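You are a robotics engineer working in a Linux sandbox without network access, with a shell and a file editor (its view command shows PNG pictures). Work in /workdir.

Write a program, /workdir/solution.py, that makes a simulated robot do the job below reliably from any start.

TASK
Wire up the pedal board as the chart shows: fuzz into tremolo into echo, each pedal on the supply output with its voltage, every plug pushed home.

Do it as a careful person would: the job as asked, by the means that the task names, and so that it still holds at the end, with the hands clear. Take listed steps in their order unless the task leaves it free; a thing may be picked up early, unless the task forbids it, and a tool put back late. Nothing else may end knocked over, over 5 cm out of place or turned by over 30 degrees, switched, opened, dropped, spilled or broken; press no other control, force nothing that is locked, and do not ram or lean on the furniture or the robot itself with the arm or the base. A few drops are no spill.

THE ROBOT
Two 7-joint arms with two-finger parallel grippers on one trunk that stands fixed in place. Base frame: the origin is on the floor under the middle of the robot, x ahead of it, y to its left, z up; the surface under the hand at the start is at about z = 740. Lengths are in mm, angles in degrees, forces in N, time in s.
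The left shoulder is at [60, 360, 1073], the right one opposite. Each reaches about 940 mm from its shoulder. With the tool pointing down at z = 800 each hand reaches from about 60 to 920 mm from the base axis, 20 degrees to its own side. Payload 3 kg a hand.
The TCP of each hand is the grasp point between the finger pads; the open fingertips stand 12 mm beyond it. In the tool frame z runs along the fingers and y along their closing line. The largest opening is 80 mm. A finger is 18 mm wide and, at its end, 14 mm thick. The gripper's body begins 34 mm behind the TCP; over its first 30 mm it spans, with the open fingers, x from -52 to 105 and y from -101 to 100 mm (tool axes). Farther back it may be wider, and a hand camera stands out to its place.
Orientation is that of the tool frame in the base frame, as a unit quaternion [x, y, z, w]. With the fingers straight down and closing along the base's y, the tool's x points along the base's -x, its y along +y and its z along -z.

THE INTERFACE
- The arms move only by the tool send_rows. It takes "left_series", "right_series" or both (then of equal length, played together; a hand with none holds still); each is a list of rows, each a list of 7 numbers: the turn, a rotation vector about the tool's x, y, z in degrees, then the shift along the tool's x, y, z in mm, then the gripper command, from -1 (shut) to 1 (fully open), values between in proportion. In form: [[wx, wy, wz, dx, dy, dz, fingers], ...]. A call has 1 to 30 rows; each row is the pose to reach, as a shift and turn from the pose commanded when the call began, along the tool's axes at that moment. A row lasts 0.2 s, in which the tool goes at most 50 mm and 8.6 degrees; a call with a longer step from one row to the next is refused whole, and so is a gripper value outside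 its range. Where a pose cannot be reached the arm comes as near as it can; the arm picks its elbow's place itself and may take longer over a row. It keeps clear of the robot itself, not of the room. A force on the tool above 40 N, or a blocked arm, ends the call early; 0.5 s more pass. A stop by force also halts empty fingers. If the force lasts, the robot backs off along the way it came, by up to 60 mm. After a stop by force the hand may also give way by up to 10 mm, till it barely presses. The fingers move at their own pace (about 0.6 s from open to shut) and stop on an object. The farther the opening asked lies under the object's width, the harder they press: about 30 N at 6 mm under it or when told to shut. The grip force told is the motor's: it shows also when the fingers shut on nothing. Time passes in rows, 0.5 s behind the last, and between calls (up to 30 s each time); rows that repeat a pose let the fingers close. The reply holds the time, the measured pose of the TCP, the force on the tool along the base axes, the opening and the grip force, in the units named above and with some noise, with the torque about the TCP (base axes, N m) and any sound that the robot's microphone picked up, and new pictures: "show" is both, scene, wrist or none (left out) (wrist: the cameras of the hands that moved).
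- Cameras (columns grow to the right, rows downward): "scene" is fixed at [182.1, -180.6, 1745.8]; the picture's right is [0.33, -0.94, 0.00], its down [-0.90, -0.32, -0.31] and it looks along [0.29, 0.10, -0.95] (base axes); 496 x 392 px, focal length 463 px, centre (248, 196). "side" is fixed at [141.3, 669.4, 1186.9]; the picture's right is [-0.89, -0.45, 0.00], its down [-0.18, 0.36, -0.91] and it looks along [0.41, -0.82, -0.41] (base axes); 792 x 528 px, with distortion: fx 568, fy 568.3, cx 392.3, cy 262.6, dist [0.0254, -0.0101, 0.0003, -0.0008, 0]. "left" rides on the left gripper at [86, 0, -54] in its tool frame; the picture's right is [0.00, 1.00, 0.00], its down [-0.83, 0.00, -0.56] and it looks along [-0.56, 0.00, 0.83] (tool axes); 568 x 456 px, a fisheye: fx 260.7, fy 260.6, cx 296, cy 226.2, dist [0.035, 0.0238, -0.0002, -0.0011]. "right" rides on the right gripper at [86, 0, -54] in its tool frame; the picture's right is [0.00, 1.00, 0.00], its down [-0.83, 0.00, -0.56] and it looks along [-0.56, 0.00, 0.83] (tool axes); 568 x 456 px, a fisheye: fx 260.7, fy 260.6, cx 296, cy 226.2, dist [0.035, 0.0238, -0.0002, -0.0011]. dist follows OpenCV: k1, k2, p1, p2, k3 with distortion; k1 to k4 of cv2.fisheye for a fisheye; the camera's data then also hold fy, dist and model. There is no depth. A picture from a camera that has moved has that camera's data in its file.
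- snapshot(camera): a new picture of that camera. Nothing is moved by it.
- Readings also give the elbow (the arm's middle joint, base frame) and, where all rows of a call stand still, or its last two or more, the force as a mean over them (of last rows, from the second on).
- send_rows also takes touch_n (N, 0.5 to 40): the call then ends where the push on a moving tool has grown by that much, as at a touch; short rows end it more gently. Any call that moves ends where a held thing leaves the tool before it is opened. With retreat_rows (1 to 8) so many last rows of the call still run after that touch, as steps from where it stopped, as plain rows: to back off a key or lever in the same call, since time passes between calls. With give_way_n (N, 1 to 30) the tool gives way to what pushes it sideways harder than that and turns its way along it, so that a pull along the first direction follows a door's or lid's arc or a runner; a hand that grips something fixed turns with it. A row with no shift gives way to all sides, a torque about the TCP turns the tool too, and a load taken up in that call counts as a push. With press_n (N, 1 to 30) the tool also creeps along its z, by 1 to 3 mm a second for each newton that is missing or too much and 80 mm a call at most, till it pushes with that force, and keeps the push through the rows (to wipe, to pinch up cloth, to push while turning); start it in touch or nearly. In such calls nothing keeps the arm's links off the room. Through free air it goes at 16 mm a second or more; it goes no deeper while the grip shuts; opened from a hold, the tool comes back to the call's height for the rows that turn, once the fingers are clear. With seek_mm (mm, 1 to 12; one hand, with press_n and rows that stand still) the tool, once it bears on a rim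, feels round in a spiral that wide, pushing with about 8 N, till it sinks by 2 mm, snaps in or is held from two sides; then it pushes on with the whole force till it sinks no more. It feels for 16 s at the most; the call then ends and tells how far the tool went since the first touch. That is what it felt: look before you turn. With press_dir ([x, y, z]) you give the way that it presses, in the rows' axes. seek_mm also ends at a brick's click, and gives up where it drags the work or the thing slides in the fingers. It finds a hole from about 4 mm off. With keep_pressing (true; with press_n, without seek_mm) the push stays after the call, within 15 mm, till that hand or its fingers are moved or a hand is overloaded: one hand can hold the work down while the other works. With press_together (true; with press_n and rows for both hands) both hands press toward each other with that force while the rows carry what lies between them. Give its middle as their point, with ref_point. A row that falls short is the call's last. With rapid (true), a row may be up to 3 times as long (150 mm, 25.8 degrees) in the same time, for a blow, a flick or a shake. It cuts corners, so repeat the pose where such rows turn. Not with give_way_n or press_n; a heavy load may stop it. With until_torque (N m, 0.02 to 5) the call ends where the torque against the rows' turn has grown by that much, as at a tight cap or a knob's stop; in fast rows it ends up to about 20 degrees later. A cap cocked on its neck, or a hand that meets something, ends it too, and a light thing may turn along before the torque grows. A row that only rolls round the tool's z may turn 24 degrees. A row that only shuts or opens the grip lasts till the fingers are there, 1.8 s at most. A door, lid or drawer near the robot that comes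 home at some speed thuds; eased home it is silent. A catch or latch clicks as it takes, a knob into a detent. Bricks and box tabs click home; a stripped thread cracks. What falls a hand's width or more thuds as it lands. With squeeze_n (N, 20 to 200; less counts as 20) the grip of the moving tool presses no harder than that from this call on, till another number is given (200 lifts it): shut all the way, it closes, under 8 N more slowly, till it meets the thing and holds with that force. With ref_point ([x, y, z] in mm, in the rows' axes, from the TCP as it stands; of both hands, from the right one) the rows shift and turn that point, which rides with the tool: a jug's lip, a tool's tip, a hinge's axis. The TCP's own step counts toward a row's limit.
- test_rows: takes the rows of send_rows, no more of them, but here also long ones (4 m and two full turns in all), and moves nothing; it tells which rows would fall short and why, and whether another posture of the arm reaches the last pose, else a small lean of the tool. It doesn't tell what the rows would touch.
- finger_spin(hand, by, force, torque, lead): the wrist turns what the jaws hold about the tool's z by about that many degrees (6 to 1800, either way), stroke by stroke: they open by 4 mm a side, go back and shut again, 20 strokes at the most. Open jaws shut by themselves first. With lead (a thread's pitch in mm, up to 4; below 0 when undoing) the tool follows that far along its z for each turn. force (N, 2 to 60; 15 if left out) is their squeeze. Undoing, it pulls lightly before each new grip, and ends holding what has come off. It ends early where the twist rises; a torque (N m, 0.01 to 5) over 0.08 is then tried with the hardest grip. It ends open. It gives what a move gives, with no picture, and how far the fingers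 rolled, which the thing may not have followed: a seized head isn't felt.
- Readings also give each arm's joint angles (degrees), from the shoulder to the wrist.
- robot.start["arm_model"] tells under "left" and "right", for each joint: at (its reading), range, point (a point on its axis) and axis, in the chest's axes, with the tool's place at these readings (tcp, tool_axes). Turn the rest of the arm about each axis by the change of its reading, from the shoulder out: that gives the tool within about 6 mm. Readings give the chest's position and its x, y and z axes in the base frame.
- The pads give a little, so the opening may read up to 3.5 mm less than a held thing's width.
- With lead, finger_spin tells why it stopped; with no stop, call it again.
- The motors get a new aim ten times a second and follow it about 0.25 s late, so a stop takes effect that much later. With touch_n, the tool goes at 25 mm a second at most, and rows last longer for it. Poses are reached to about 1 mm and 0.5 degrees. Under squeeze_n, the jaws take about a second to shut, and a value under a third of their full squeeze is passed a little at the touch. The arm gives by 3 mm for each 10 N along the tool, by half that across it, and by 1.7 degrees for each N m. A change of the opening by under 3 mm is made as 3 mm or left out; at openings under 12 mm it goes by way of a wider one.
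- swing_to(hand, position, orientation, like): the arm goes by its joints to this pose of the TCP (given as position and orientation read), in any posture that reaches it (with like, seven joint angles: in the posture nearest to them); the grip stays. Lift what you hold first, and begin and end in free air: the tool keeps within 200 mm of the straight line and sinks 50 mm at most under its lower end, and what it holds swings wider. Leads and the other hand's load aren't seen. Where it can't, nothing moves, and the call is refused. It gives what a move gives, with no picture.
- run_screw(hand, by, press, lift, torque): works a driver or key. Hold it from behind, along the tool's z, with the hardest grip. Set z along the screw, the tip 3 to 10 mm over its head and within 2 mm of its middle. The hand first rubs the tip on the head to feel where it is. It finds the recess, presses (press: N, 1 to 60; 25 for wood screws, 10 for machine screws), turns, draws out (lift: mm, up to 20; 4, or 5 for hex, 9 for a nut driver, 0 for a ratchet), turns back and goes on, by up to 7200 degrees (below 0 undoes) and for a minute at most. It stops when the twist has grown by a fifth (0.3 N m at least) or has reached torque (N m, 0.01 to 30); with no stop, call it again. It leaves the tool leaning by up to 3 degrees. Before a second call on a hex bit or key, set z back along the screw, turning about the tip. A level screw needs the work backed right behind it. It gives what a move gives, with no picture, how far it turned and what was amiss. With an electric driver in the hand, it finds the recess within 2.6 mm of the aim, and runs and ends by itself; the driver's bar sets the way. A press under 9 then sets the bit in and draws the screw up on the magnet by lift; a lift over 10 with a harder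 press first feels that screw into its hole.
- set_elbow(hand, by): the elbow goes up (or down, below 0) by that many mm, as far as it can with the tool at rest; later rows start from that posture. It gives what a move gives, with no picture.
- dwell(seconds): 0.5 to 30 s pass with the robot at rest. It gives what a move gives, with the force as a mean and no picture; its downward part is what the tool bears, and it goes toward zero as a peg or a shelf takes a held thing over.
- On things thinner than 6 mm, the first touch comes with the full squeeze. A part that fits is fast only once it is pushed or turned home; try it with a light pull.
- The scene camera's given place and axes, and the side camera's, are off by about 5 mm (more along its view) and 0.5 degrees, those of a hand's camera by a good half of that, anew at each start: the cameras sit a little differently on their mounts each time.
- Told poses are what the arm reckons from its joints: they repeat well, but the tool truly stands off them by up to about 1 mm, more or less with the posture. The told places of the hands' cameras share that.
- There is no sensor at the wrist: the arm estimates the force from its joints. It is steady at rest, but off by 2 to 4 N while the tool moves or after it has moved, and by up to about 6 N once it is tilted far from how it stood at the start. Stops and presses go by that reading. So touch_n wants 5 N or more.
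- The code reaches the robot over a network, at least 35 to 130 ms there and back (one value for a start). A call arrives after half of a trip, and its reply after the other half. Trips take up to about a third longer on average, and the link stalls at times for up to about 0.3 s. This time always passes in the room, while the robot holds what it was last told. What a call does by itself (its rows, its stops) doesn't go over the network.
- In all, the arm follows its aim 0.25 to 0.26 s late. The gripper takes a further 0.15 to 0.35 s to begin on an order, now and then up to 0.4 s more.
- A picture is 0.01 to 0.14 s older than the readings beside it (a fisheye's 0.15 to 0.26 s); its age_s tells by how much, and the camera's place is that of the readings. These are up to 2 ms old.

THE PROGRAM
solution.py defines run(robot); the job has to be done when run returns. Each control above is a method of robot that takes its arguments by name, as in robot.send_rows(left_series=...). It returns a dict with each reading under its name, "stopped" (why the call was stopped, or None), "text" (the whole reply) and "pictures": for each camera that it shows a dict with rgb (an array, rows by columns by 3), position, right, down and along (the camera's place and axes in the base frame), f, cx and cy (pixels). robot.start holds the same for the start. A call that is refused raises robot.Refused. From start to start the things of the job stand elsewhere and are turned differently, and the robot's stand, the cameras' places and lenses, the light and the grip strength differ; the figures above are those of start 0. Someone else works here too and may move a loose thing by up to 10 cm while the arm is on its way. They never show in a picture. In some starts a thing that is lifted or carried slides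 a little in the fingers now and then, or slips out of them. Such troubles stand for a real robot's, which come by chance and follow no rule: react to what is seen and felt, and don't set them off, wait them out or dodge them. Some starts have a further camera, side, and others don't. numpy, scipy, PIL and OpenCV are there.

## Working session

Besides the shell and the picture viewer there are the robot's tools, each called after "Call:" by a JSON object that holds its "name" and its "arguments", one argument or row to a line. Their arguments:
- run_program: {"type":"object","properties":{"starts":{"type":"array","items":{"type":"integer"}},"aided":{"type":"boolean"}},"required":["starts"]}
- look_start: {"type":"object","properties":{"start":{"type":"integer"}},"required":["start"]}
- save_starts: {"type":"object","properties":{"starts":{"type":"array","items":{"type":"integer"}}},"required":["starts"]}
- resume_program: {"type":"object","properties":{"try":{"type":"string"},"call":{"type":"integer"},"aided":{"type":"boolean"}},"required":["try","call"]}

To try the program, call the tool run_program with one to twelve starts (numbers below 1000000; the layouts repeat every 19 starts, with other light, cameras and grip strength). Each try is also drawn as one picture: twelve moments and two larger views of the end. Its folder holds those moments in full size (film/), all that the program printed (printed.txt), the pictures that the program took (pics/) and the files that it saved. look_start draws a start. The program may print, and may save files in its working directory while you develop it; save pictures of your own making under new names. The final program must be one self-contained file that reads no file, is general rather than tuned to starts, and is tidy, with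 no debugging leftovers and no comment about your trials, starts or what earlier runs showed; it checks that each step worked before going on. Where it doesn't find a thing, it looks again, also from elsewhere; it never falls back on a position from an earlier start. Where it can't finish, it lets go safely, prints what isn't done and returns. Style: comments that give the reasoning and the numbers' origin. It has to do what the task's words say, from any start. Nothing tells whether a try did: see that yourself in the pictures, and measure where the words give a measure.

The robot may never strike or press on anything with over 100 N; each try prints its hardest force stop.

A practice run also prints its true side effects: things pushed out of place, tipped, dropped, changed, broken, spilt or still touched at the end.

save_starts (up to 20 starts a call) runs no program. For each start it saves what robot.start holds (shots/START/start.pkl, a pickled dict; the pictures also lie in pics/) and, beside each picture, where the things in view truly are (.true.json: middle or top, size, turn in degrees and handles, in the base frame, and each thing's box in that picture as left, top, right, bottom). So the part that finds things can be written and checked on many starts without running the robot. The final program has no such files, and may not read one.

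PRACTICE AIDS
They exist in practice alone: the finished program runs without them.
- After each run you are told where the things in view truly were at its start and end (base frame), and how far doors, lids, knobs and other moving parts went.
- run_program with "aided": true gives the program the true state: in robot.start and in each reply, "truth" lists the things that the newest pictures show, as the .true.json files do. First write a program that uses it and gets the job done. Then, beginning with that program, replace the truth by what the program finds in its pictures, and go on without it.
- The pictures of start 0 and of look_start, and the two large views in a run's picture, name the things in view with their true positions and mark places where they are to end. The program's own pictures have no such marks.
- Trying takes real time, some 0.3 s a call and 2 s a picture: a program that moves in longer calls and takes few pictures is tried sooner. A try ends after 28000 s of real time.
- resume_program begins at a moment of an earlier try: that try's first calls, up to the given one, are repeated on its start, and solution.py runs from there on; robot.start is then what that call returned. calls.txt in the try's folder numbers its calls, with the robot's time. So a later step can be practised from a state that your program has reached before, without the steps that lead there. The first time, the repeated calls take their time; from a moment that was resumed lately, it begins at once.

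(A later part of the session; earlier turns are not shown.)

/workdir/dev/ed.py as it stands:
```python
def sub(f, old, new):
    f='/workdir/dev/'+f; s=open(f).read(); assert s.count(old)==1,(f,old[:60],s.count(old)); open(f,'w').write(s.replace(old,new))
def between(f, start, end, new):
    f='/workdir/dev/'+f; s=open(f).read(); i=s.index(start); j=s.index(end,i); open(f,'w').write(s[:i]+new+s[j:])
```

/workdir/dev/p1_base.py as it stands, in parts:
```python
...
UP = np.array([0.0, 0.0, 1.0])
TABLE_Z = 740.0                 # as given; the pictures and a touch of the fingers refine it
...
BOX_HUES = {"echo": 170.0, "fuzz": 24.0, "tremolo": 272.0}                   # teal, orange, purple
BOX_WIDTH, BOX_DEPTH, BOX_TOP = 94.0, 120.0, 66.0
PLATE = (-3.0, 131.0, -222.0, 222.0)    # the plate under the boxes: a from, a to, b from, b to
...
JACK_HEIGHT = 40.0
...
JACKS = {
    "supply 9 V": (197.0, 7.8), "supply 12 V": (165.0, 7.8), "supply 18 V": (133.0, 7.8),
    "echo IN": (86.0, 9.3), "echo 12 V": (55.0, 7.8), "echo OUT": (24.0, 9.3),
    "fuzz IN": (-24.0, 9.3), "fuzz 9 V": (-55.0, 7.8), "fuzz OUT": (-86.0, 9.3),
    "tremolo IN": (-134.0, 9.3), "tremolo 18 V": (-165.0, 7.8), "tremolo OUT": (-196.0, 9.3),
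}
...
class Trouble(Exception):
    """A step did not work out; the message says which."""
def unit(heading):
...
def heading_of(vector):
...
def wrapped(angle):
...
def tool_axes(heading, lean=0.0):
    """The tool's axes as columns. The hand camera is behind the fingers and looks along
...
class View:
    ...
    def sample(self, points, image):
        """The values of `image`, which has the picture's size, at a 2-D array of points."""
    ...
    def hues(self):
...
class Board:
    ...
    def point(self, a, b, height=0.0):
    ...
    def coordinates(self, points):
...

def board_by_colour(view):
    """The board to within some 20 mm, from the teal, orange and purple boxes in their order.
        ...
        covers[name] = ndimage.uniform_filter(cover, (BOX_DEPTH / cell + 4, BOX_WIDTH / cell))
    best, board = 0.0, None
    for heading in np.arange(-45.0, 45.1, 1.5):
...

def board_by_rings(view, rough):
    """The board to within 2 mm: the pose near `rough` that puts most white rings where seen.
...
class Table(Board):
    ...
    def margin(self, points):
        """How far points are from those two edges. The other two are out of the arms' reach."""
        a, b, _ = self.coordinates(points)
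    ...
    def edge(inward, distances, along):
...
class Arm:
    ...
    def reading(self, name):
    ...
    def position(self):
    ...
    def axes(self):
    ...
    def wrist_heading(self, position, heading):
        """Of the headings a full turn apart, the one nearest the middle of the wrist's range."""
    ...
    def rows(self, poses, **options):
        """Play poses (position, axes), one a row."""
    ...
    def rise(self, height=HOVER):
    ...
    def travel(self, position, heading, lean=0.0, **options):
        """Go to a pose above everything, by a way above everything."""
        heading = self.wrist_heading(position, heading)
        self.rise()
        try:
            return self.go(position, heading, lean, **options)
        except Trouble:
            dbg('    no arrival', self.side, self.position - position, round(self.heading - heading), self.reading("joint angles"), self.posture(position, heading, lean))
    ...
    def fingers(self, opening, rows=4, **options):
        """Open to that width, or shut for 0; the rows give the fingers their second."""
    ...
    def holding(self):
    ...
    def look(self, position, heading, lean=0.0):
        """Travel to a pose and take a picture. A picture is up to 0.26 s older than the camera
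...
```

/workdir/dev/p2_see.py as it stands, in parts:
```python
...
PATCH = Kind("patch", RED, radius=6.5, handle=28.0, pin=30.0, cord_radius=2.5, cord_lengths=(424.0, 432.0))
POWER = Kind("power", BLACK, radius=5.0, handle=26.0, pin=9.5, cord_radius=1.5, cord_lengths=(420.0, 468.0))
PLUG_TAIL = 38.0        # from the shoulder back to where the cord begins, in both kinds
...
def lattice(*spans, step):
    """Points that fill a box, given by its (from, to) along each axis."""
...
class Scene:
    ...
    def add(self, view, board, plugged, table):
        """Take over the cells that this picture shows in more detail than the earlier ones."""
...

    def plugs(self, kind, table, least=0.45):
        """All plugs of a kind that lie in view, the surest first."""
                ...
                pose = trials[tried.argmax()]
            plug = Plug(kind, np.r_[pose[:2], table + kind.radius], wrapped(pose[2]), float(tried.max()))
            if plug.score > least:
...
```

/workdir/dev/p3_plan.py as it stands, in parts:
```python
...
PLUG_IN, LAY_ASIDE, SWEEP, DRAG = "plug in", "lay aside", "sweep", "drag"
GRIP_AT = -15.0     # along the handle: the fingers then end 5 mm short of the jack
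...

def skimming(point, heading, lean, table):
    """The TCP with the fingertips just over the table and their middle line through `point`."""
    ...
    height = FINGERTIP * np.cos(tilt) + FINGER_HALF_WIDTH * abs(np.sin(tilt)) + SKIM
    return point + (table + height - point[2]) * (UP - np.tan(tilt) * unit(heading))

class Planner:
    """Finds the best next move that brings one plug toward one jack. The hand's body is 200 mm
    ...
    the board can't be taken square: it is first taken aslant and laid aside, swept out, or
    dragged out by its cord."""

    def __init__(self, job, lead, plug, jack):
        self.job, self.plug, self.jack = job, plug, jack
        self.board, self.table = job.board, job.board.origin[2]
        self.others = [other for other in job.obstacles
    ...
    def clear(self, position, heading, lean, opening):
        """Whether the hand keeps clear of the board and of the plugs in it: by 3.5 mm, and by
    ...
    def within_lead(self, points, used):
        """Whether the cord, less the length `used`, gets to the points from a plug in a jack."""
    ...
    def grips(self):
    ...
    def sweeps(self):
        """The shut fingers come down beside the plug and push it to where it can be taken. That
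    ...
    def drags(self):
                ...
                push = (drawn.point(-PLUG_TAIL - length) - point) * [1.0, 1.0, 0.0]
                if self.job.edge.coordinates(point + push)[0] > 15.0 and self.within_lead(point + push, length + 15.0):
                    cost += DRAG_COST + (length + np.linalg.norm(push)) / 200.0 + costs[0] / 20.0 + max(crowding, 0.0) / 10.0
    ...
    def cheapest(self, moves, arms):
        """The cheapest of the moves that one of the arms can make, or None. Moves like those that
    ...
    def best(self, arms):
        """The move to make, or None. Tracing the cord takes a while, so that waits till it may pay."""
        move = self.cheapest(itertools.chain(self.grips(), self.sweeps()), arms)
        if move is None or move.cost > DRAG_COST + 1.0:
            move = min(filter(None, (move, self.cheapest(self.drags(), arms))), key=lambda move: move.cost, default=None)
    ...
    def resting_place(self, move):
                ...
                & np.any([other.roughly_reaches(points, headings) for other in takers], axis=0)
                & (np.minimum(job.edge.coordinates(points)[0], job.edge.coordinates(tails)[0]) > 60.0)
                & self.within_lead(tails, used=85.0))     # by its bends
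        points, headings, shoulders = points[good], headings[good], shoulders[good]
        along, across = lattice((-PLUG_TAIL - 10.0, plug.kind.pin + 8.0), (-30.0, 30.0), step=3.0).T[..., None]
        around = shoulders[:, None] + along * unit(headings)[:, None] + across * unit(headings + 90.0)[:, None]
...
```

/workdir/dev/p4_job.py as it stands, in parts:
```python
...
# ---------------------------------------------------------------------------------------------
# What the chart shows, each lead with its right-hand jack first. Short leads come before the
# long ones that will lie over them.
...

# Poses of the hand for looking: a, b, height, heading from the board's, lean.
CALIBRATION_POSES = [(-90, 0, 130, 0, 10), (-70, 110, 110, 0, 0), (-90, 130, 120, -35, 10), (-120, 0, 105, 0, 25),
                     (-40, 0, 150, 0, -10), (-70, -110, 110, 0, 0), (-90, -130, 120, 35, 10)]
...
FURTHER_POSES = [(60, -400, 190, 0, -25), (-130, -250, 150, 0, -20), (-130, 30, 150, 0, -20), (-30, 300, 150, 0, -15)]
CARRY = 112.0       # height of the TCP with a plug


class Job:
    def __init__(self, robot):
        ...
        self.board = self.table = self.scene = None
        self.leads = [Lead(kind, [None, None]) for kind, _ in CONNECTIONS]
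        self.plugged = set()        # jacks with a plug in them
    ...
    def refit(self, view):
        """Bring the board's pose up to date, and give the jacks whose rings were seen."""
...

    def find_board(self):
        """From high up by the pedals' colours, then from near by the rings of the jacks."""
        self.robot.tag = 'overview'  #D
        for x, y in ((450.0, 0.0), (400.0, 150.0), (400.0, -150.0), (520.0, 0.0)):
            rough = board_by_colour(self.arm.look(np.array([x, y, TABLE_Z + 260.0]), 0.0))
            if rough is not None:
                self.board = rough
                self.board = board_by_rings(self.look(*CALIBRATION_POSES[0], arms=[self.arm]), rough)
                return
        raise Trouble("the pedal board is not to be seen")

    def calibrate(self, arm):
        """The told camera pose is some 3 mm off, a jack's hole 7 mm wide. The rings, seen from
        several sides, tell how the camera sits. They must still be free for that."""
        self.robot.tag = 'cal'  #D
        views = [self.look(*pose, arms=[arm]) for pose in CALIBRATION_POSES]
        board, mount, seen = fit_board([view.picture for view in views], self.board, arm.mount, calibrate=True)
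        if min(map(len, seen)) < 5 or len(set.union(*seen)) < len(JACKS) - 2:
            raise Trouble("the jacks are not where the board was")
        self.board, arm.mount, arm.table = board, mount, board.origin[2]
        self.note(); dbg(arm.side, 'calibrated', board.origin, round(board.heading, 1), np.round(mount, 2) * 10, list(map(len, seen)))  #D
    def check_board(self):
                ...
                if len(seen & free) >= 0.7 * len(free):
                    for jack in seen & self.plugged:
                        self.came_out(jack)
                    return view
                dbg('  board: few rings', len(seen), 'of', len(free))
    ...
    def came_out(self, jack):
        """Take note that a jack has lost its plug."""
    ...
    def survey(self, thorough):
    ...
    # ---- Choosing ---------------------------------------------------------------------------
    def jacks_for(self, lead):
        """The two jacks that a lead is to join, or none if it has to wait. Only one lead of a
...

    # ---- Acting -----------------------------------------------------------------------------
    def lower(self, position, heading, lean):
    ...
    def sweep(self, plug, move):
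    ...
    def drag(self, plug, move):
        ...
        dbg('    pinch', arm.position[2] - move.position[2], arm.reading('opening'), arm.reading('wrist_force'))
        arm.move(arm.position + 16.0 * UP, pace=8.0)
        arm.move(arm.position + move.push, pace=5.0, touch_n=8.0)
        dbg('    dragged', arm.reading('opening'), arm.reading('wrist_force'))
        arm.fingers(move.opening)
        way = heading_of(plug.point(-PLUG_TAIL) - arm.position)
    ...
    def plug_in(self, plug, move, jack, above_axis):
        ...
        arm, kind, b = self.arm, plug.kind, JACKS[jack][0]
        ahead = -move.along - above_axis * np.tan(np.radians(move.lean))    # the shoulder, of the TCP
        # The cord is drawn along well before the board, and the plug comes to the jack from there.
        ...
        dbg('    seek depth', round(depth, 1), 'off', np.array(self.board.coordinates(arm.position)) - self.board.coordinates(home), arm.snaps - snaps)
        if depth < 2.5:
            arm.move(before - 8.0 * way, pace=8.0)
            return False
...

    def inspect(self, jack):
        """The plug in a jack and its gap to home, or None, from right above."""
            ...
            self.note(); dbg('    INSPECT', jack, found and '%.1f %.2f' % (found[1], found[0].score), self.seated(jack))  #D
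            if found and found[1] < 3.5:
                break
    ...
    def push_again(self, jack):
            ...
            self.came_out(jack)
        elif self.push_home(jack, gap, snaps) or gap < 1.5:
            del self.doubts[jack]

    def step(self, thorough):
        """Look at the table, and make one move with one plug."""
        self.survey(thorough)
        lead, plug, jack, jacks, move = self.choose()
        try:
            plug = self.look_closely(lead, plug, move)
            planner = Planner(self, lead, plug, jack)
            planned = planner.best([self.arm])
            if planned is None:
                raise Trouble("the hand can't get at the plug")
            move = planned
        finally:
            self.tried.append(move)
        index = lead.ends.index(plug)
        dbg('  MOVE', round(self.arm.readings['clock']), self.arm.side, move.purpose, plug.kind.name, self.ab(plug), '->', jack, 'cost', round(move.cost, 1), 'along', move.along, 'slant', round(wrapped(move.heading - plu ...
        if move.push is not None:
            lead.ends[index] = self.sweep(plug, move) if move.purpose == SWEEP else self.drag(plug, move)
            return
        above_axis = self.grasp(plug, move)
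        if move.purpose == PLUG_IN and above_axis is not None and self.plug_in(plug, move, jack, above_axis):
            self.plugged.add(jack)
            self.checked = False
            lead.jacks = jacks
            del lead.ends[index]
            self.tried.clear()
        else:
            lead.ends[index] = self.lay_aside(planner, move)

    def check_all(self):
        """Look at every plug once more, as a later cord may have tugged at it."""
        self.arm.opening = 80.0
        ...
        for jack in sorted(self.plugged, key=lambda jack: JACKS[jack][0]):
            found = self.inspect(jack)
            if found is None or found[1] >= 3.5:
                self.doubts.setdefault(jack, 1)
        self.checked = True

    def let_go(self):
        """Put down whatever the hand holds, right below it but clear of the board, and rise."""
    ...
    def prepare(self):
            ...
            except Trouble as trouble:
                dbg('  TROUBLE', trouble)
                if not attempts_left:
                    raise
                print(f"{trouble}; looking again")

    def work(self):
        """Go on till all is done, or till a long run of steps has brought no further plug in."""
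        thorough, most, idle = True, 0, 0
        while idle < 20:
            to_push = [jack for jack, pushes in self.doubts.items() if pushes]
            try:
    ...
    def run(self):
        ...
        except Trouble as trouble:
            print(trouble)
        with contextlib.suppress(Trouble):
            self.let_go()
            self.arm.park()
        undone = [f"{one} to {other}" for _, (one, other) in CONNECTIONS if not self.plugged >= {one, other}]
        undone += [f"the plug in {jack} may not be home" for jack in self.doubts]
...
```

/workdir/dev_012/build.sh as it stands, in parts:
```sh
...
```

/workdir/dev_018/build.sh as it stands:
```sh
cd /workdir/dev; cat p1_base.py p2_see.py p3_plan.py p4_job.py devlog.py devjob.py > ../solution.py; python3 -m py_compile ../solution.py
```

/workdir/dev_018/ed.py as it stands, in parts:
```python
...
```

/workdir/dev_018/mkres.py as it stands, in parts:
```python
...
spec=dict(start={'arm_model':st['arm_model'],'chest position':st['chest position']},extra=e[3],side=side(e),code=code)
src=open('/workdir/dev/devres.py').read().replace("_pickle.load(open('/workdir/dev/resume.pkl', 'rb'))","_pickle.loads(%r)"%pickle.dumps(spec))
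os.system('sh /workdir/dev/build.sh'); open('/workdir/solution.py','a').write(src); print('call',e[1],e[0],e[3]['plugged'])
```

```bash
cd /workdir/dev; head -12 ../runs/018_start18/out.txt | cut -c1-260; head -24 ../runs/018_start18/calls.txt | cut -c1-150; grep -h "force" ../runs/01[2-8]_*/out.txt | grep -i "limit\|above" | cut -c1-170 | head
```

```text
    no arrival left [-1.7  2.  10.5] -1 [ 9.3 63.3 -2.  59.3 -1.5 32.1  8.6] [ 8.5 64.9 -0.4 57.5 -5.5 32.9 11.9]
      swung [ 8.8 56.6 -0.7 59.8 -4.7 38.8 11.2]
      call 10 send_rows t 19.3  | stopped in row 4 (left hand): the force on the tool passed its limit at 40 N (the readings are from after the stop); the commanded
  TROUBLE the left hand did not arrive: stopped in row 4 (left hand): the force on the tool passed its limit at 40 N (the readings are from after the stop); the commanded pose is now the measured one
left calibrated [504.1  89.4 739.9] -2.3 [21.  34.6 15.5  0.5 -0.  -4.3] [12, 8, 8, 12, 12, 8, 8]
      swung [-38.  -22.   -1.2 145.2  -0.6  57.  -38.7]
right calibrated [504.9  88.7 739.7] -2.5 [25.9 24.3 15.5  3.5  3.8  1.4] [12, 8, 8, 12, 12, 8, 8]
  identify patch 4 of 4 cost 37 traces 4
  identify power 7 of 6 cost 64 traces 7
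SURVEY 96 pic 31 board [504.6  88.7] -2.4 a (-115,73,91) (-156,72,92) | o (-211,-445,165) (-201,-407,164) | a (-202,26,86) (-244,27,88) | o (-91,-16,83) (-131,-11,83) | o (-201,-487,166) (-212,-525,166) extra ['(35,562,-44)']
    option patch (-115,73,91) tremolo IN 3.4 plug in 0.5
      swung [ 30.4 -12.7   1.7 156.8   0.7  35.8 105.5]
1 2.0 s send_rows
2 3.8 s send_rows
3 7.5 s send_rows
4 9.4 s send_rows
5 11.2 s send_rows
6 13.4 s send_rows
7 15.8 s send_rows
8 17.1 s send_rows
9 18.0 s swing_to
10 19.3 s send_rows
11 23.3 s send_rows
12 25.7 s send_rows
13 27.5 s send_rows
14 29.3 s send_rows
15 31.5 s send_rows
16 34.2 s send_rows
17 36.4 s send_rows
18 38.4 s send_rows
19 40.5 s send_rows
20 42.3 s send_rows
21 46.3 s send_rows
22 49.2 s swing_to
23 54.2 s send_rows
24 55.9 s send_rows
      call 225 send_rows t 613.2  | stopped in row 6 (left hand): the force on the tool passed its limit at 40 N (the readings are from after the stop); the commanded
      call 192 send_rows t 587.6  | stopped in row 1 (right hand): the force on the tool passed its limit at 40 N (the readings are from after the stop); the commande
      call 10 send_rows t 19.3  | stopped in row 4 (left hand): the force on the tool passed its limit at 40 N (the readings are from after the stop); the commanded
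  TROUBLE the left hand did not arrive: stopped in row 4 (left hand): the force on the tool passed its limit at 40 N (the readings are from after the stop); the commanded
```

```bash
cd /workdir/dev; python3 lg.py 018_start18 | cut -c1-400; python3 lg.py 018_start18 0,1,2,6,7,8 3 0.8
```

```text
[(0, 'overview', 'l', 2), (1, 'overview', 'l', 3), (2, 'cal', 'l', 4), (3, 'cal', 'l', 5), (4, 'cal', 'l', 6), (5, 'cal', 'l', 7), (6, 'cal', 'l', 10), (7, 'overview', 'l', 11), (8, 'overview', 'l', 12), (9, 'cal', 'l', 13), (10, 'cal', 'l', 14), (11, 'cal', 'l', 15), (12, 'cal', 'l', 16), (13, 'cal', 'l', 17), (14, 'cal', 'l', 18), (15, 'cal', 'l', 19), (16, 'cal', 'r', 23), (17, 'cal', 'r', 24),
```

View /workdir/view/a.png

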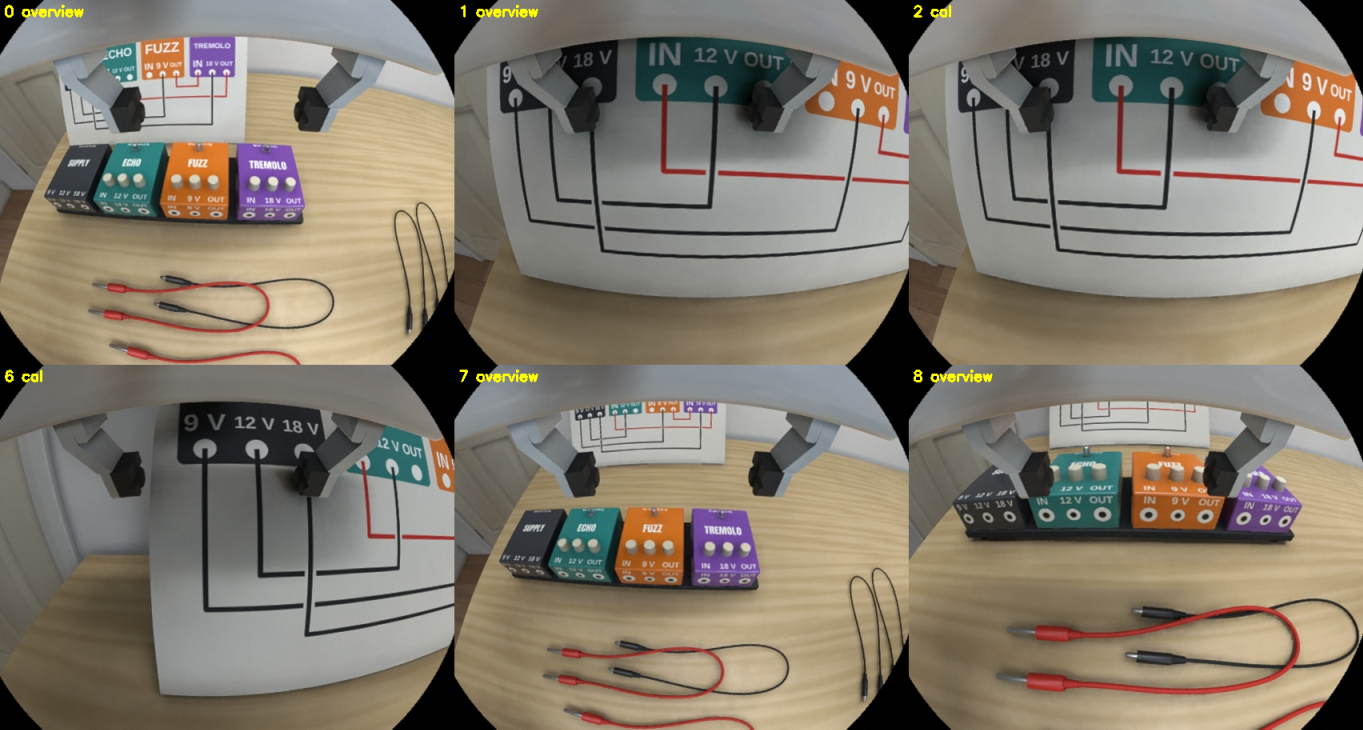

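```bash
cd /workdir/dev; python3 - <<'E'
from ed import *
import re
# names: heights are table_z, the Table is job.table
for f in ('p1_base.py','p3_plan.py','p4_job.py'):
    s=open(f).read()
    s=re.sub(r'\barm\.table\b','arm.table_z',s)
    if f!='p4_job.py': s=re.sub(r'\bself\.table\b','self.table_z',s)
    open(f,'w').write(s)
sub('p1_base.py','The other two are out of the arms\' reach.','The other two are far from the leads.')
sub('p3_plan.py','def skimming(point, heading, lean, table):','def skimming(point, heading, lean, table_z):')
sub('p3_plan.py','return point + (table + height - point[2])','return point + (table_z + height - point[2])')
sub('p2_see.py','def plugs(self, kind, table, least=0.45):','def plugs(self, kind, table_z, least=0.45):')
sub('p2_see.py','table + kind.radius]','table_z + kind.radius]')
s=open('devres.py').read().replace('arm.table =','arm.table_z ='); open('devres.py','w').write(s)

between('p1_base.py','def board_by_colour(view):','    best, board = 0.0, None','''def board_by_colour(views):
    """The board to within some 20 mm, from the teal, orange and purple boxes in their order.
    The chart has the same colours. But it stands higher, so views from different places
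    disagree about where it is."""
    cell = 5.0
    x, y = np.meshgrid(np.arange(250.0, 1000.0, cell), np.arange(-650.0, 650.0, cell), indexing="ij")
    halfway_up = np.stack([x, y, np.full_like(x, TABLE_Z + 43.0)], -1)
    covers = {}
    for name, box_hue in BOX_HUES.items():
        # The table's wood has nearly the orange's hue, but half its saturation.
        least, spread = (0.68, 12.0) if name == "fuzz" else (0.3, 25.0)
        seen = []
        for view in views:
            hue, saturation, value = np.moveaxis(view.hues(), 2, 0)
            mask = (abs(wrapped(hue - box_hue)) < spread) & (saturation > least) & (value > 0.1)
            seen.append(view.sample(halfway_up, mask.astype(np.float32)))
        covers[name] = ndimage.uniform_filter(np.median(seen, axis=0), (BOX_DEPTH / cell + 4, BOX_WIDTH / cell))
''')
between('p4_job.py','    def find_board(self):','    def calibrate','''    def find_board(self):
        """From high up by the pedals' colours, then from near by the rings of the jacks."""
        self.robot.tag = 'overview'  #D
        for x in (430.0, 370.0, 500.0):
            rough = board_by_colour([self.arm.look(np.array([x, self.arm.sign * y, TABLE_Z + 260.0]), 0.0)
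                                     for y in (140.0, 0.0, -140.0)])
            if rough is not None:
                self.board = rough
                view = self.look(*CALIBRATION_POSES[0], arms=[self.arm])
                self.board = board_by_rings(view, rough)
                seen = self.refit(view)
                dbg('  found', rough.origin, rough.heading, self.board.origin, round(self.board.heading, 1), len(seen))
                if len(seen) >= 0.5 * (len(JACKS) - len(self.plugged)):
                    return
        raise Trouble("the pedal board is not to be seen")

''')

# ---- planner
sub('p3_plan.py','''    dragged out by its cord."""

    def __init__(self, job, lead, plug, jack):
        self.job, self.plug, self.jack = job, plug, jack
''','''    dragged out by its cord. With a `lane`, the plug is only to be laid off those points."""

    def __init__(self, job, lead, plug, jack, lane=None):
        self.job, self.lead, self.plug, self.jack, self.lane = job, lead, plug, jack, lane
''')
sub('p3_plan.py','''                if self.job.edge.coordinates(point + push)[0] > 15.0 and self.within_lead(point + push, length + 15.0):''',
'''                if (self.job.table.margin([point + push, drawn.shoulder]).min() > 50.0
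                        and self.within_lead(point + push, length + 25.0)):''')
sub('p3_plan.py','''(np.minimum(job.edge.coordinates(points)[0], job.edge.coordinates(tails)[0]) > 60.0)''','''(job.table.margin([shoulders, tails]).min(0) > 60.0)''')
sub('p3_plan.py','''        points, headings, shoulders = points[good], headings[good], shoulders[good]
''','''        if self.lane is not None:
            good &= np.minimum(cdist(shoulders, self.lane), cdist(tails, self.lane)).min(1) > 35.0
        points, headings, shoulders = points[good], headings[good], shoulders[good]
''')
sub('p3_plan.py','''        move = self.cheapest(itertools.chain(self.grips(), self.sweeps()), arms)
''','''        if self.lane is not None:
            return self.cheapest((move for move in self.grips() if move.purpose == LAY_ASIDE and move.cost < 10.0), arms)
        move = self.cheapest(itertools.chain(self.grips(), self.sweeps()), arms)
''')

# ---- job
between('p4_job.py','# What the chart shows','# Poses of the hand for looking','''# What the chart shows, each lead with its right-hand jack first, and what it costs to make it
# before the others. The short patch lead is best made first, as it hangs clear of the rest.
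CONNECTIONS = [(PATCH, ("tremolo IN", "fuzz OUT"), 0.0), (POWER, ("tremolo 18 V", "supply 18 V"), 8.0),
               (POWER, ("fuzz 9 V", "supply 9 V"), 9.0), (POWER, ("echo 12 V", "supply 12 V"), 10.0),
               (PATCH, ("tremolo OUT", "echo IN"), 12.0)]
KINDS = {jack: kind for kind, jacks, _ in CONNECTIONS for jack in jacks}
PAIRS = {jack: jacks for _, jacks, _ in CONNECTIONS for jack in jacks}

''')
sub('p4_job.py','for kind, _ in CONNECTIONS]','for kind, _, _ in CONNECTIONS]')
between('p4_job.py','    def jacks_for(self, lead):','    # ---- Acting','''    def burial(self, lead, jacks):
        """The cost of hanging a lead's cord over other leads' loose plugs. It may come to lie
        anywhere between its jacks, as far out as its length goes. Near the board it hangs in the
        air and bars the hand."""
        spans = [JACKS[jack][0] for jack in jacks]
        tails, cost = self.board.point(-PLUG_TAIL, spans), 0.0
        for plug in (end for other in self.leads if other is not lead for end in other.ends if end):
            middle = plug.point(GRIP_AT)
            a, b, _ = self.board.coordinates(middle)
            if (min(spans) - 50.0 < b < max(spans) + 50.0
                    and np.linalg.norm(middle - tails, axis=1).sum() < lead.kind.cord_lengths[0] + 40.0):
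                cost += lead.kind.cord_radius * (8.0 if a > -120.0 else 2.5)
        return cost

    def connection(self, lead):
        """The two jacks that a lead is best put to, and the cost of that. None if it has to wait:
        only one lead of a kind is half done at a time, so that its plug can be told from the rest."""
        if lead.jacks:
            return -2.0, lead.jacks
        if any(other.kind is lead.kind and other.jacks and other.ends for other in self.leads):
            return np.inf, ()
        return min((cost + self.burial(lead, jacks), jacks) for kind, jacks, cost in CONNECTIONS
                   if kind is lead.kind and not self.plugged & set(jacks))

    def reluctance(self, lead, plug, jack):
        """What speaks against taking this plug to this jack now, on the scale of a move's cost."""
        cost = 10.0 * any(other.kind is lead.kind and None in other.ends for other in self.leads)
        if lead.jacks:
            return cost
        mate, first = lead.ends[1 - lead.ends.index(plug)] or plug, jack == PAIRS[jack][0]
        # A mate that lies close to the board goes first, before its own cord can shut it in.
        (own, a), (_, b), _ = self.board.coordinates([plug.point(GRIP_AT), mate.point(GRIP_AT)])
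        cost += 12.0 * (a > max(own, -85.0) and abs(b) < PLATE[3] + 40.0)
        cost += 6.0 * (a > -105.0 and abs(b - JACKS[jack][0]) < 75.0)
        # The leads nearest the board go first, as a lead is dragged over those between. The cord
        # stays uncrossed if the right one of its plugs goes to the right jack, and goes first.
        a, b, _ = self.board.coordinates((plug.shoulder + mate.shoulder) / 2)
        is_right = (mate.shoulder - plug.shoulder) @ unit(plug.heading + 90.0) >= 0.0
        return (cost + (max(-a, 0.0) + 3.0 * max(abs(b) - PLATE[3], 0.0)) / 20.0
                + 1.5 * (is_right != first) + 2.0 * (not first))

    def choose(self):
        """The planner for the easiest of all loose plugs, and its move."""
        options = [(cost + self.reluctance(lead, plug, jack), lead, plug, jack)
                   for lead in self.leads if lead.ends for cost, jacks in [self.connection(lead)]
                   for plug in lead.ends if plug in self.lying for jack in jacks if jack not in self.plugged]
        least, best = np.inf, None
        for bias, *option in sorted(options, key=lambda option: option[0]):
            planner = Planner(self, *option)
            move = planner.best(self.arms) if bias < least else None
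            if move: dbg('    option', planner.plug.kind.name, self.ab(planner.plug), planner.jack, round(bias, 1), move.purpose, round(move.cost, 1))  #D
            if move and bias + move.cost < least:
                least, best = bias + move.cost, (planner, move)
        if best is None:
            raise Trouble("no loose plug is in sight and within reach")
        return self.making_room(*best) or best

    def making_room(self, planner, move):
        """If a sweep would push one plug into another, the planner and the move that take the
        other out of its lane first."""
        if move.purpose != SWEEP:
            return None
        plug = planner.plug
        along, ahead = lattice((-PLUG_TAIL, plug.kind.pin), (0.0, np.linalg.norm(move.push) + 20.0), step=8.0).T
        lane = plug.point(along) + ahead[:, None] * unit(heading_of(move.push))
        for lead in self.leads:
            for other in lead.ends:
                if other is not plug and other in self.lying and other.covers(lane, 4.0).any():
                    clearing = Planner(self, lead, other, planner.jack, lane)
                    if move := clearing.best(self.arms):
                        dbg('    making room')
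                        return clearing, move
        return None

''')
between('p4_job.py','    def step(self, thorough):','    def check_all','''    def step(self, thorough):
        """Look at the table, and make one move with one plug."""
        self.survey(thorough)
        planner, move = self.choose()
        lead, jack = planner.lead, planner.jack
        try:
            plug = self.look_closely(lead, planner.plug, move)
            planner = Planner(self, lead, plug, jack, planner.lane)
            planned = planner.best([self.arm])
            if planned is None:
                raise Trouble("the hand can't get at the plug")
            move = planned
        finally:
            self.tried.append(move)
        index = lead.ends.index(plug)
        dbg('  MOVE', round(self.arm.readings['clock']), self.arm.side, move.purpose, plug.kind.name, self.ab(plug), '->', jack, 'cost', round(move.cost, 1), 'along', move.along, 'slant', round(wrapped(move.heading - plug.heading)), 'lean', move.lean, 'open', round(move.opening), move.push if move.push is not None else '')
        if move.push is not None:
            lead.ends[index] = self.sweep(plug, move) if move.purpose == SWEEP else self.drag(plug, move)
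            return
        above_axis = self.grasp(plug, move)
        if move.purpose == PLUG_IN and above_axis is not None and self.plug_in(plug, move, jack, above_axis):
            self.plugged.add(jack)
            self.checked = False
            lead.jacks = PAIRS[jack]
            del lead.ends[index]
            self.tried.clear()
        else:
            lead.ends[index] = self.lay_aside(planner, move)

''')
sub('p4_job.py','for _, (one, other) in CONNECTIONS','for _, (one, other), _ in CONNECTIONS')
sub('p4_job.py','ahead = -move.along - above_axis * np.tan','ahead = -move.along + above_axis * np.tan')
between('p4_job.py','''        if depth < 2.5:
''','''    def inspect(self, jack):''','''        if depth < 1.0 or not self.push_home(jack, kind.pin - depth, snaps):
            # Without a snap, only a pin that is well inside holds the plug up till the next push.
            short, *aside = np.subtract(self.board.coordinates(home), self.board.coordinates(arm.position))
            inside = -2.0 < short < kind.pin - 8.0 and np.hypot(*aside) < 3.5
            dbg('      no snap', round(short, 1), np.round(aside, 1), inside)
            if not inside and not arm.move(before - 8.0 * way, pace=5.0, touch_n=14.0)["stopped"]:
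                return False
            self.doubts[jack] = 8
        self.release(jack)
        return True

    def push_home(self, jack, gap, snaps):
        """Push the held plug past the jack's spring; True if it has snapped since the count
        `snaps`. A pin that is a degree askew binds, and the board slides at about 20 N. So the
        push stays under that, while the plug is wiggled about the jack's mouth."""
        arm, way, mouth = self.arm, unit(self.board.heading), self.board.jack(jack)
        start, heading, lean = arm.position, arm.heading, arm.lean
        for force in (13.0, 14.5, 16.0):
            if arm.snaps > snaps or (arm.position - start) @ way > gap + 4.0:
                break
            turns = [tool_axes(heading + np.cos(phase), lean + 1.5 * np.sin(phase))
                     for phase in np.radians(np.arange(60.0, 721.0, 60.0))] + [tool_axes(heading, lean)] * 2
            arm.rows([(mouth + turn @ arm.axes.T @ (arm.position - mouth), turn) for turn in turns],
                     press_n=force, press_dir=(arm.axes.T @ way).tolist())
            dbg('      push', force, round((arm.position - start) @ way - gap, 1), 'F', arm.reading("wrist_force"), arm.snaps - snaps)
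        if arm.snaps == snaps and self.doubts.get(jack, 0) > 1:
            arm.move(arm.position + 4.0 * way, rest=2)      # harder, but too short to shift the board far
            dbg('      stroke', round((arm.position - start) @ way - gap, 1), 'F', arm.reading("wrist_force"), arm.snaps - snaps)
        # The arm gives by 1.5 mm for each 10 N: it draws back by that much, so as to let go unloaded.
        arm.move(arm.position - 0.15 * np.clip(-arm.reading("wrist_force") @ way, 0.0, 24.0) * way, rest=1)
        return arm.snaps > snaps

    def release(self, jack):
        self.arm.fingers(2 * KINDS[jack].radius + 7.0)
        self.arm.rise()

''')
sub('p4_job.py','''        elif self.push_home(jack, gap, snaps) or gap < 1.5:
            del self.doubts[jack]
''','''        elif self.push_home(jack, gap, snaps) or gap < 1.0:
            del self.doubts[jack]
        self.release(jack)
''')
sub('p4_job.py','''                    for jack in seen & self.plugged:
                        self.came_out(jack)
                    return view''','''                    # A ring shows too behind a plug that is only partly in.
                    for jack in seen & self.plugged:
                        if self.inspect(jack):
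                            self.doubts.setdefault(jack, 8)
                        else:
                            self.came_out(jack)
                    return view''')
sub('p4_job.py','''        arm.move(arm.position + 16.0 * UP, pace=8.0)
        arm.move(arm.position + move.push, pace=5.0, touch_n=8.0)
        dbg('    dragged', arm.reading('opening'), arm.reading('wrist_force'))
''','''        lift = JACK_HEIGHT * UP     # over the cords that hang from the jacks
        arm.move(arm.position + lift, pace=5.0, touch_n=8.0)
        arm.move(arm.position + move.push, pace=5.0, touch_n=8.0)
        dbg('    dragged', arm.reading('opening'), arm.reading('wrist_force'))
        arm.move(np.r_[arm.position[:2], move.position[2] + 10.0], pace=8.0)
''')
sub('p1_base.py','''        heading = self.wrist_heading(position, heading)
        self.rise()
''','''        heading = self.wrist_heading(position, heading)
        self.rise()
        if self.holding():      # a cord that is caught must not drag the board, which slides at 20 N
            options["touch_n"] = 12.0
''')
# quieter troubles
sub('p4_job.py','''                if not attempts_left:
                    raise
                print(f"{trouble}; looking again")
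''','''                if not attempts_left:
                    raise
''')
sub('p4_job.py','''                print(f"{trouble}; looking again")
                dbg('  TROUBLE', trouble)
                self.let_go()
                thorough = True
            idle = 0 if len(self.plugged) > most else idle + 1
            most = max(most, len(self.plugged))
''','''                dbg('  TROUBLE', trouble)
                self.let_go()
                thorough, reason = True, str(trouble)
            idle = 0 if len(self.plugged) > most else idle + 1
            most = max(most, len(self.plugged))
        raise Trouble(reason)
''')
sub('p4_job.py','thorough, most, idle = True, 0, 0','thorough, most, idle, reason = True, 0, 0, "no plug would go in"')
sub('p4_job.py','            print(trouble)\n','            print(f"Giving up: {trouble}.")\n')
E
sed -n '/    def prepare/,/    def work/p' p4_job.py; sh build.sh; python3 -m pyflakes ../solution.py 2>/dev/null | head
```

```text
    def prepare(self):
        self.arms[1].park()
        for attempts_left in (2, 1, 0):
            try:
                self.find_board()
                for arm in self.by_readiness():
                    self.calibrate(arm)
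                return
            except Trouble as trouble:
                dbg('  TROUBLE', trouble)
                if not attempts_left:
                    raise

    def work(self):
```

```bash
cd /workdir/dev; python3 - <<'E'
from ed import *
sub('p4_job.py','''                        if self.inspect(jack):
                            self.doubts.setdefault(jack, 8)
                        else:
                            self.came_out(jack)
''','''                        found = self.inspect(jack)
                        if found is None:
                            self.came_out(jack)
                        elif found[1] >= HOME_GAP:
                            self.doubts.setdefault(jack, PUSHES)
''')
sub('p4_job.py','self.doubts[jack] = 8','self.doubts[jack] = PUSHES')
sub('p4_job.py','if found and found[1] < 3.5:','if found and found[1] < HOME_GAP:')
sub('p4_job.py','found[1] >= 3.5:','found[1] >= HOME_GAP:')
sub('p4_job.py','''CARRY = 112.0       # height of the TCP with a plug
''','''CARRY = 112.0       # height of the TCP with a plug
HOME_GAP = 3.5      # a plug that is home is seen up to 3 mm short of it
PUSHES = 8          # the most for one plug that has jammed
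''')
E
sh build.sh
```

```text
(no output)
```

Call:
{"name": "run_program", "arguments": {
  "starts": [52,53,55,42,46,56],
  "aided": true
}}

```text
start 52: the program ran to its end; ended at 1753 s after 566 calls; force stops 0; side effects: none; picture: runs/019_start52/film.png
truly, at the start (base frame, mm): red patch lead middle [570.0, 122.0, 745.0]; red patch plug middle [546.0, 258.0, 746.0], turned -176.0 degrees; red patch plug middle [585.0, 259.0, 746.0], turned -180.0 degrees; red patch lead middle [381.0, 45.0, 744.0]; red patch plug middle [403.0, 182.0, 746.0], turned 162.0 degrees; red patch plug middle [441.0, 169.0, 747.0], turned 159.0 degrees; black power lead middle [650.0, -318.0, 743.0]; black power plug middle [541.0, -402.0, 748.0], turned -89.0 degrees; black power plug middle [524.0, -370.0, 746.0], turned -44.0 degrees; black power lead middle [503.0, -372.0, 743.0]; black power plug middle [375.0, -352.0, 745.0], turned -107.0 degrees; black power plug middle [387.0, -314.0, 745.0], turned -108.0 degrees; black power lead middle [615.0, 42.0, 744.0]; black power plug middle [515.0, 139.0, 745.0], turned -137.0 degrees; black power plug middle [569.0, 175.0, 745.0], turned -160.0 degrees; pedal board middle [714.0, 57.0, 780.0], turned -88.0 degrees
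truly, at the end (base frame, mm): red patch lead middle [475.0, 6.0, 754.0]; red patch plug middle [562.0, -69.0, 780.0], turned 94.0 degrees; red patch plug middle [557.0, -22.0, 780.0], turned 95.0 degrees; red patch lead middle [459.0, 29.0, 767.0]; red patch plug middle [543.0, 150.0, 780.0], turned 95.0 degrees; red patch plug middle [567.0, -131.0, 780.0], turned 94.0 degrees; black power lead middle [431.0, 118.0, 770.0]; black power plug middle [536.0, 118.0, 780.0], turned 91.0 degrees; black power plug middle [527.0, 228.0, 779.0], turned -80.0 degrees; black power lead middle [456.0, 128.0, 764.0]; black power plug middle [524.0, 259.0, 780.0], turned -81.0 degrees; black power plug middle [543.0, 9.0, 780.0], turned 94.0 degrees; black power lead middle [469.0, 39.0, 756.0]; black power plug middle [555.0, -101.0, 780.0], turned -85.0 degrees; black power plug middle [529.0, 196.0, 780.0], turned -85.0 degrees
All five leads are plugged in and home.

start 53: the program ran to its end; ended at 1281 s after 402 calls; force stops 0; side effects: none; picture: runs/019_start53/film.png
truly, at the start (base frame, mm): red patch lead middle [510.0, 5.0, 745.0]; red patch plug middle [481.0, 138.0, 746.0], turned -177.0 degrees; red patch plug middle [505.0, 143.0, 746.0], turned -174.0 degrees; red patch lead middle [525.0, 109.0, 744.0]; red patch plug middle [474.0, 239.0, 746.0], turned -168.0 degrees; red patch plug middle [514.0, 247.0, 746.0], turned -168.0 degrees; black power lead middle [629.0, -377.0, 742.0]; black power plug middle [496.0, -414.0, 745.0], turned -85.0 degrees; black power plug middle [492.0, -374.0, 745.0], turned -85.0 degrees; black power lead middle [586.0, -291.0, 742.0]; black power plug middle [464.0, -333.0, 745.0],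 turned -82.0 degrees; black power plug middle [458.0, -293.0, 745.0], turned -82.0 degrees; black power lead middle [599.0, 32.0, 742.0]; black power plug middle [564.0, 168.0, 745.0], turned -178.0 degrees; black power plug middle [604.0, 169.0, 745.0], turned -178.0 degrees; pedal board middle [716.0, 4.0, 780.0], turned -93.0 degrees
truly, at the end (base frame, mm): red patch lead middle [564.0, -43.0, 764.0]; red patch plug middle [653.0, 98.0, 780.0], turned -93.0 degrees; red patch plug middle [640.0, -184.0, 780.0], turned 88.0 degrees; red patch lead middle [575.0, -46.0, 762.0]; red patch plug middle [645.0, -74.0, 780.0], turned -93.0 degrees; red patch plug middle [643.0, -122.0, 780.0], turned 86.0 degrees; black power lead middle [528.0, 86.0, 767.0]; black power plug middle [646.0, 177.0, 780.0], turned -99.0 degrees; black power plug middle [641.0, 67.0, 780.0], turned 87.0 degrees; black power lead middle [549.0, 71.0, 766.0]; black power plug middle [647.0, 209.0, 780.0], turned 81.0 degrees; black power plug middle [636.0, -43.0, 780.0], turned 85.0 degrees; black power lead middle [540.0, 20.0, 757.0]; black power plug middle [631.0, -153.0, 780.0], turned 87.0 degrees; black power plug middle [645.0, 145.0, 780.0], turned -93.0 degrees
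All five leads are plugged in and home.

start 55: the program ran to its end; ended at 93 s after 38 calls; force stops 0; side effects: none; picture: runs/019_start55/film.png
truly, at the start (base frame, mm): red patch lead middle [516.0, -119.0, 744.0]; red patch plug middle [478.0, 8.0, 746.0], turned -175.0 degrees; red patch plug middle [491.0, 19.0, 747.0], turned -169.0 degrees; red patch lead middle [423.0, 21.0, 744.0]; red patch plug middle [439.0, 158.0, 746.0], turned 168.0 degrees; red patch plug middle [478.0, 149.0, 746.0], turned 168.0 degrees; black power lead middle [512.0, -458.0, 742.0]; black power plug middle [373.0, -466.0, 745.0], turned -99.0 degrees; black power plug middle [379.0, -427.0, 745.0], turned -99.0 degrees; black power lead middle [611.0, -358.0, 742.0]; black power plug middle [486.0, -390.0, 745.0], turned -87.0 degrees; black power plug middle [484.0, -350.0, 745.0], turned -87.0 degrees; black power lead middle [625.0, -83.0, 742.0]; black power plug middle [539.0, 25.0, 745.0], turned -149.0 degrees; black power plug middle [573.0, 45.0, 745.0], turned -149.0 degrees; pedal board middle [698.0, -59.0, 780.0], turned -94.0 degrees
truly, at the end (base frame, mm): red patch lead middle [516.0, -119.0, 744.0]; red patch plug middle [478.0, 8.0, 746.0], turned -175.0 degrees; red patch plug middle [491.0, 19.0, 747.0], turned -169.0 degrees; red patch lead middle [423.0, 21.0, 744.0]; red patch plug middle [439.0, 158.0, 746.0], turned 168.0 degrees; red patch plug middle [478.0, 149.0, 746.0], turned 168.0 degrees; black power lead middle [512.0, -458.0, 742.0]; black power plug middle [373.0, -466.0, 745.0], turned -99.0 degrees; black power plug middle [379.0, -427.0, 745.0], turned -99.0 degrees; black power lead middle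 [611.0, -358.0, 742.0]; black power plug middle [486.0, -390.0, 745.0], turned -87.0 degrees; black power plug middle [484.0, -350.0, 745.0], turned -87.0 degrees; black power lead middle [625.0, -83.0, 742.0]; black power plug middle [539.0, 25.0, 745.0], turned -149.0 degrees; black power plug middle [573.0, 45.0, 745.0], turned -149.0 degrees
Giving up: the pedal board is not to be seen.
Not done: tremolo IN to fuzz OUT; tremolo 18 V to supply 18 V; fuzz 9 V to supply 9 V; echo 12 V to supply 12 V; tremolo OUT to echo IN

start 42: the program ran to its end; ended at 1050 s after 347 calls; force stops 0; side effects: none; picture: runs/019_start42/film.png
truly, at the start (base frame, mm): red patch lead middle [405.0, -2.0, 745.0]; red patch plug middle [417.0, 137.0, 746.0], turned 166.0 degrees; red patch plug middle [458.0, 126.0, 747.0], turned 161.0 degrees; red patch lead middle [385.0, -146.0, 744.0]; red patch plug middle [322.0, -24.0, 746.0], turned -163.0 degrees; red patch plug middle [356.0, -11.0, 747.0], turned -161.0 degrees; black power lead middle [480.0, -555.0, 742.0]; black power plug middle [345.0, -524.0, 745.0], turned -115.0 degrees; black power plug middle [362.0, -488.0, 745.0], turned -115.0 degrees; black power lead middle [494.0, -401.0, 742.0]; black power plug middle [368.0, -432.0, 745.0], turned -88.0 degrees; black power plug middle [367.0, -392.0, 745.0], turned -88.0 degrees; black power lead middle [535.0, -128.0, 747.0]; black power plug middle [471.0, -5.0, 745.0], turned -163.0 degrees; black power plug middle [510.0, 7.0, 745.0], turned -163.0 degrees; pedal board middle [632.0, -35.0, 780.0], turned -84.0 degrees
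truly, at the end (base frame, mm): red patch lead middle [449.0, -138.0, 760.0]; red patch plug middle [574.0, -123.0, 780.0], turned 96.0 degrees; red patch plug middle [579.0, -171.0, 780.0], turned 96.0 degrees; red patch lead middle [463.0, -111.0, 768.0]; red patch plug middle [555.0, 48.0, 780.0], turned 97.0 degrees; red patch plug middle [585.0, -232.0, 780.0], turned 95.0 degrees; black power lead middle [430.0, 28.0, 765.0]; black power plug middle [536.0, 125.0, 781.0], turned 105.0 degrees; black power plug middle [548.0, 16.0, 780.0], turned 96.0 degrees; black power lead middle [450.0, 20.0, 763.0]; black power plug middle [533.0, 157.0, 780.0], turned -82.0 degrees; black power plug middle [560.0, -93.0, 780.0], turned 97.0 degrees; black power lead middle [486.0, -64.0, 765.0]; black power plug middle [572.0, -202.0, 780.0], turned 96.0 degrees; black power plug middle [540.0, 93.0, 780.0], turned 97.0 degrees
All five leads are plugged in and home.

start 46: the program ran to its end; ended at 938 s after 314 calls; force stops 0; side effects: none; picture: runs/019_start46/film.png
truly, at the start (base frame, mm): red patch lead middle [423.0, -94.0, 746.0]; red patch plug middle [400.0, 43.0, 746.0], turned -180.0 degrees; red patch plug middle [440.0, 43.0, 746.0], turned 178.0 degrees; red patch lead middle [346.0, -83.0, 744.0]; red patch plug middle [318.0, 53.0, 746.0], turned -178.0 degrees; red patch plug middle [359.0, 55.0, 747.0], turned 179.0 degrees; black power lead middle [606.0, -478.0, 742.0]; black power plug middle [475.0, -525.0, 745.0], turned -82.0 degrees; black power plug middle [469.0, -486.0, 745.0], turned -82.0 degrees; black power lead middle [491.0, -403.0, 742.0]; black power plug middle [372.0, -452.0, 745.0], turned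 -79.0 degrees; black power plug middle [364.0, -413.0, 745.0], turned -79.0 degrees; black power lead middle [488.0, -192.0, 742.0]; black power plug middle [452.0, -57.0, 745.0], turned -177.0 degrees; black power plug middle [492.0, -55.0, 745.0], turned -177.0 degrees; pedal board middle [612.0, -79.0, 780.0], turned -89.0 degrees
truly, at the end (base frame, mm): red patch lead middle [412.0, -195.0, 771.0]; red patch plug middle [546.0, -161.0, 780.0], turned -89.0 degrees; red patch plug middle [547.0, -209.0, 780.0], turned 90.0 degrees; red patch lead middle [432.0, -134.0, 760.0]; red patch plug middle [544.0, 11.0, 780.0], turned 91.0 degrees; red patch plug middle [548.0, -271.0, 780.0], turned 90.0 degrees; black power lead middle [422.0, 19.0, 765.0]; black power plug middle [532.0, 90.0, 780.0], turned 91.0 degrees; black power plug middle [534.0, -20.0, 780.0], turned 91.0 degrees; black power lead middle [447.0, -5.0, 756.0]; black power plug middle [531.0, 122.0, 780.0], turned -92.0 degrees; black power plug middle [536.0, -130.0, 780.0], turned 90.0 degrees; black power lead middle [454.0, -94.0, 764.0]; black power plug middle [537.0, -240.0, 780.0], turned -129.0 degrees; black power plug middle [532.0, 57.0, 780.0], turned 88.0 degrees
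All five leads are plugged in and home.

start 56: the program ran to its end; ended at 887 s after 303 calls; force stops 0; side effects: none; picture: runs/019_start56/film.png
truly, at the start (base frame, mm): red patch lead middle [372.0, 24.0, 746.0]; red patch plug middle [351.0, 160.0, 746.0], turned -179.0 degrees; red patch plug middle [391.0, 161.0, 746.0], turned 180.0 degrees; red patch lead middle [273.0, -16.0, 744.0]; red patch plug middle [261.0, 122.0, 746.0], turned 175.0 degrees; red patch plug middle [303.0, 119.0, 747.0], turned 171.0 degrees; black power lead middle [422.0, -449.0, 742.0]; black power plug middle [284.0, -433.0, 745.0], turned -107.0 degrees; black power plug middle [296.0, -395.0, 745.0], turned -107.0 degrees; black power lead middle [416.0, -368.0, 742.0]; black power plug middle [288.0, -353.0, 745.0], turned -108.0 degrees; black power plug middle [300.0, -315.0, 745.0], turned -108.0 degrees; black power lead middle [374.0, -70.0, 742.0]; black power plug middle [371.0, 69.0, 745.0], turned 171.0 degrees; black power plug middle [410.0, 62.0, 745.0], turned 171.0 degrees; pedal board middle [568.0, 81.0, 780.0], turned -92.0 degrees
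truly, at the end (base frame, mm): red patch lead middle [361.0, -15.0, 766.0]; red patch plug middle [497.0, 3.0, 780.0], turned -92.0 degrees; red patch plug middle [496.0, -45.0, 780.0], turned 87.0 degrees; red patch lead middle [384.0, 36.0, 760.0]; red patch plug middle [505.0, 174.0, 780.0], turned 87.0 degrees; red patch plug middle [492.0, -107.0, 780.0], turned 87.0 degrees; black power lead middle [392.0, 156.0, 769.0]; black power plug middle [498.0, 254.0, 780.0], turned 87.0 degrees; black power plug middle [494.0, 144.0, 780.0], turned 87.0 degrees; black power lead middle [409.0, 161.0, 763.0]; black power plug middle [500.0, 286.0, 780.0], turned -92.0 degrees; black power plug middle [489.0, 34.0, 780.0], turned 84.0 degrees; black power lead middle [406.0, 74.0, 767.0]; black power plug middle [484.0, -76.0, 780.0], turned 90.0 degrees; black power plug middle [497.0, 222.0, 780.0], turned 87.0 degrees
All five leads are plugged in and home.
```

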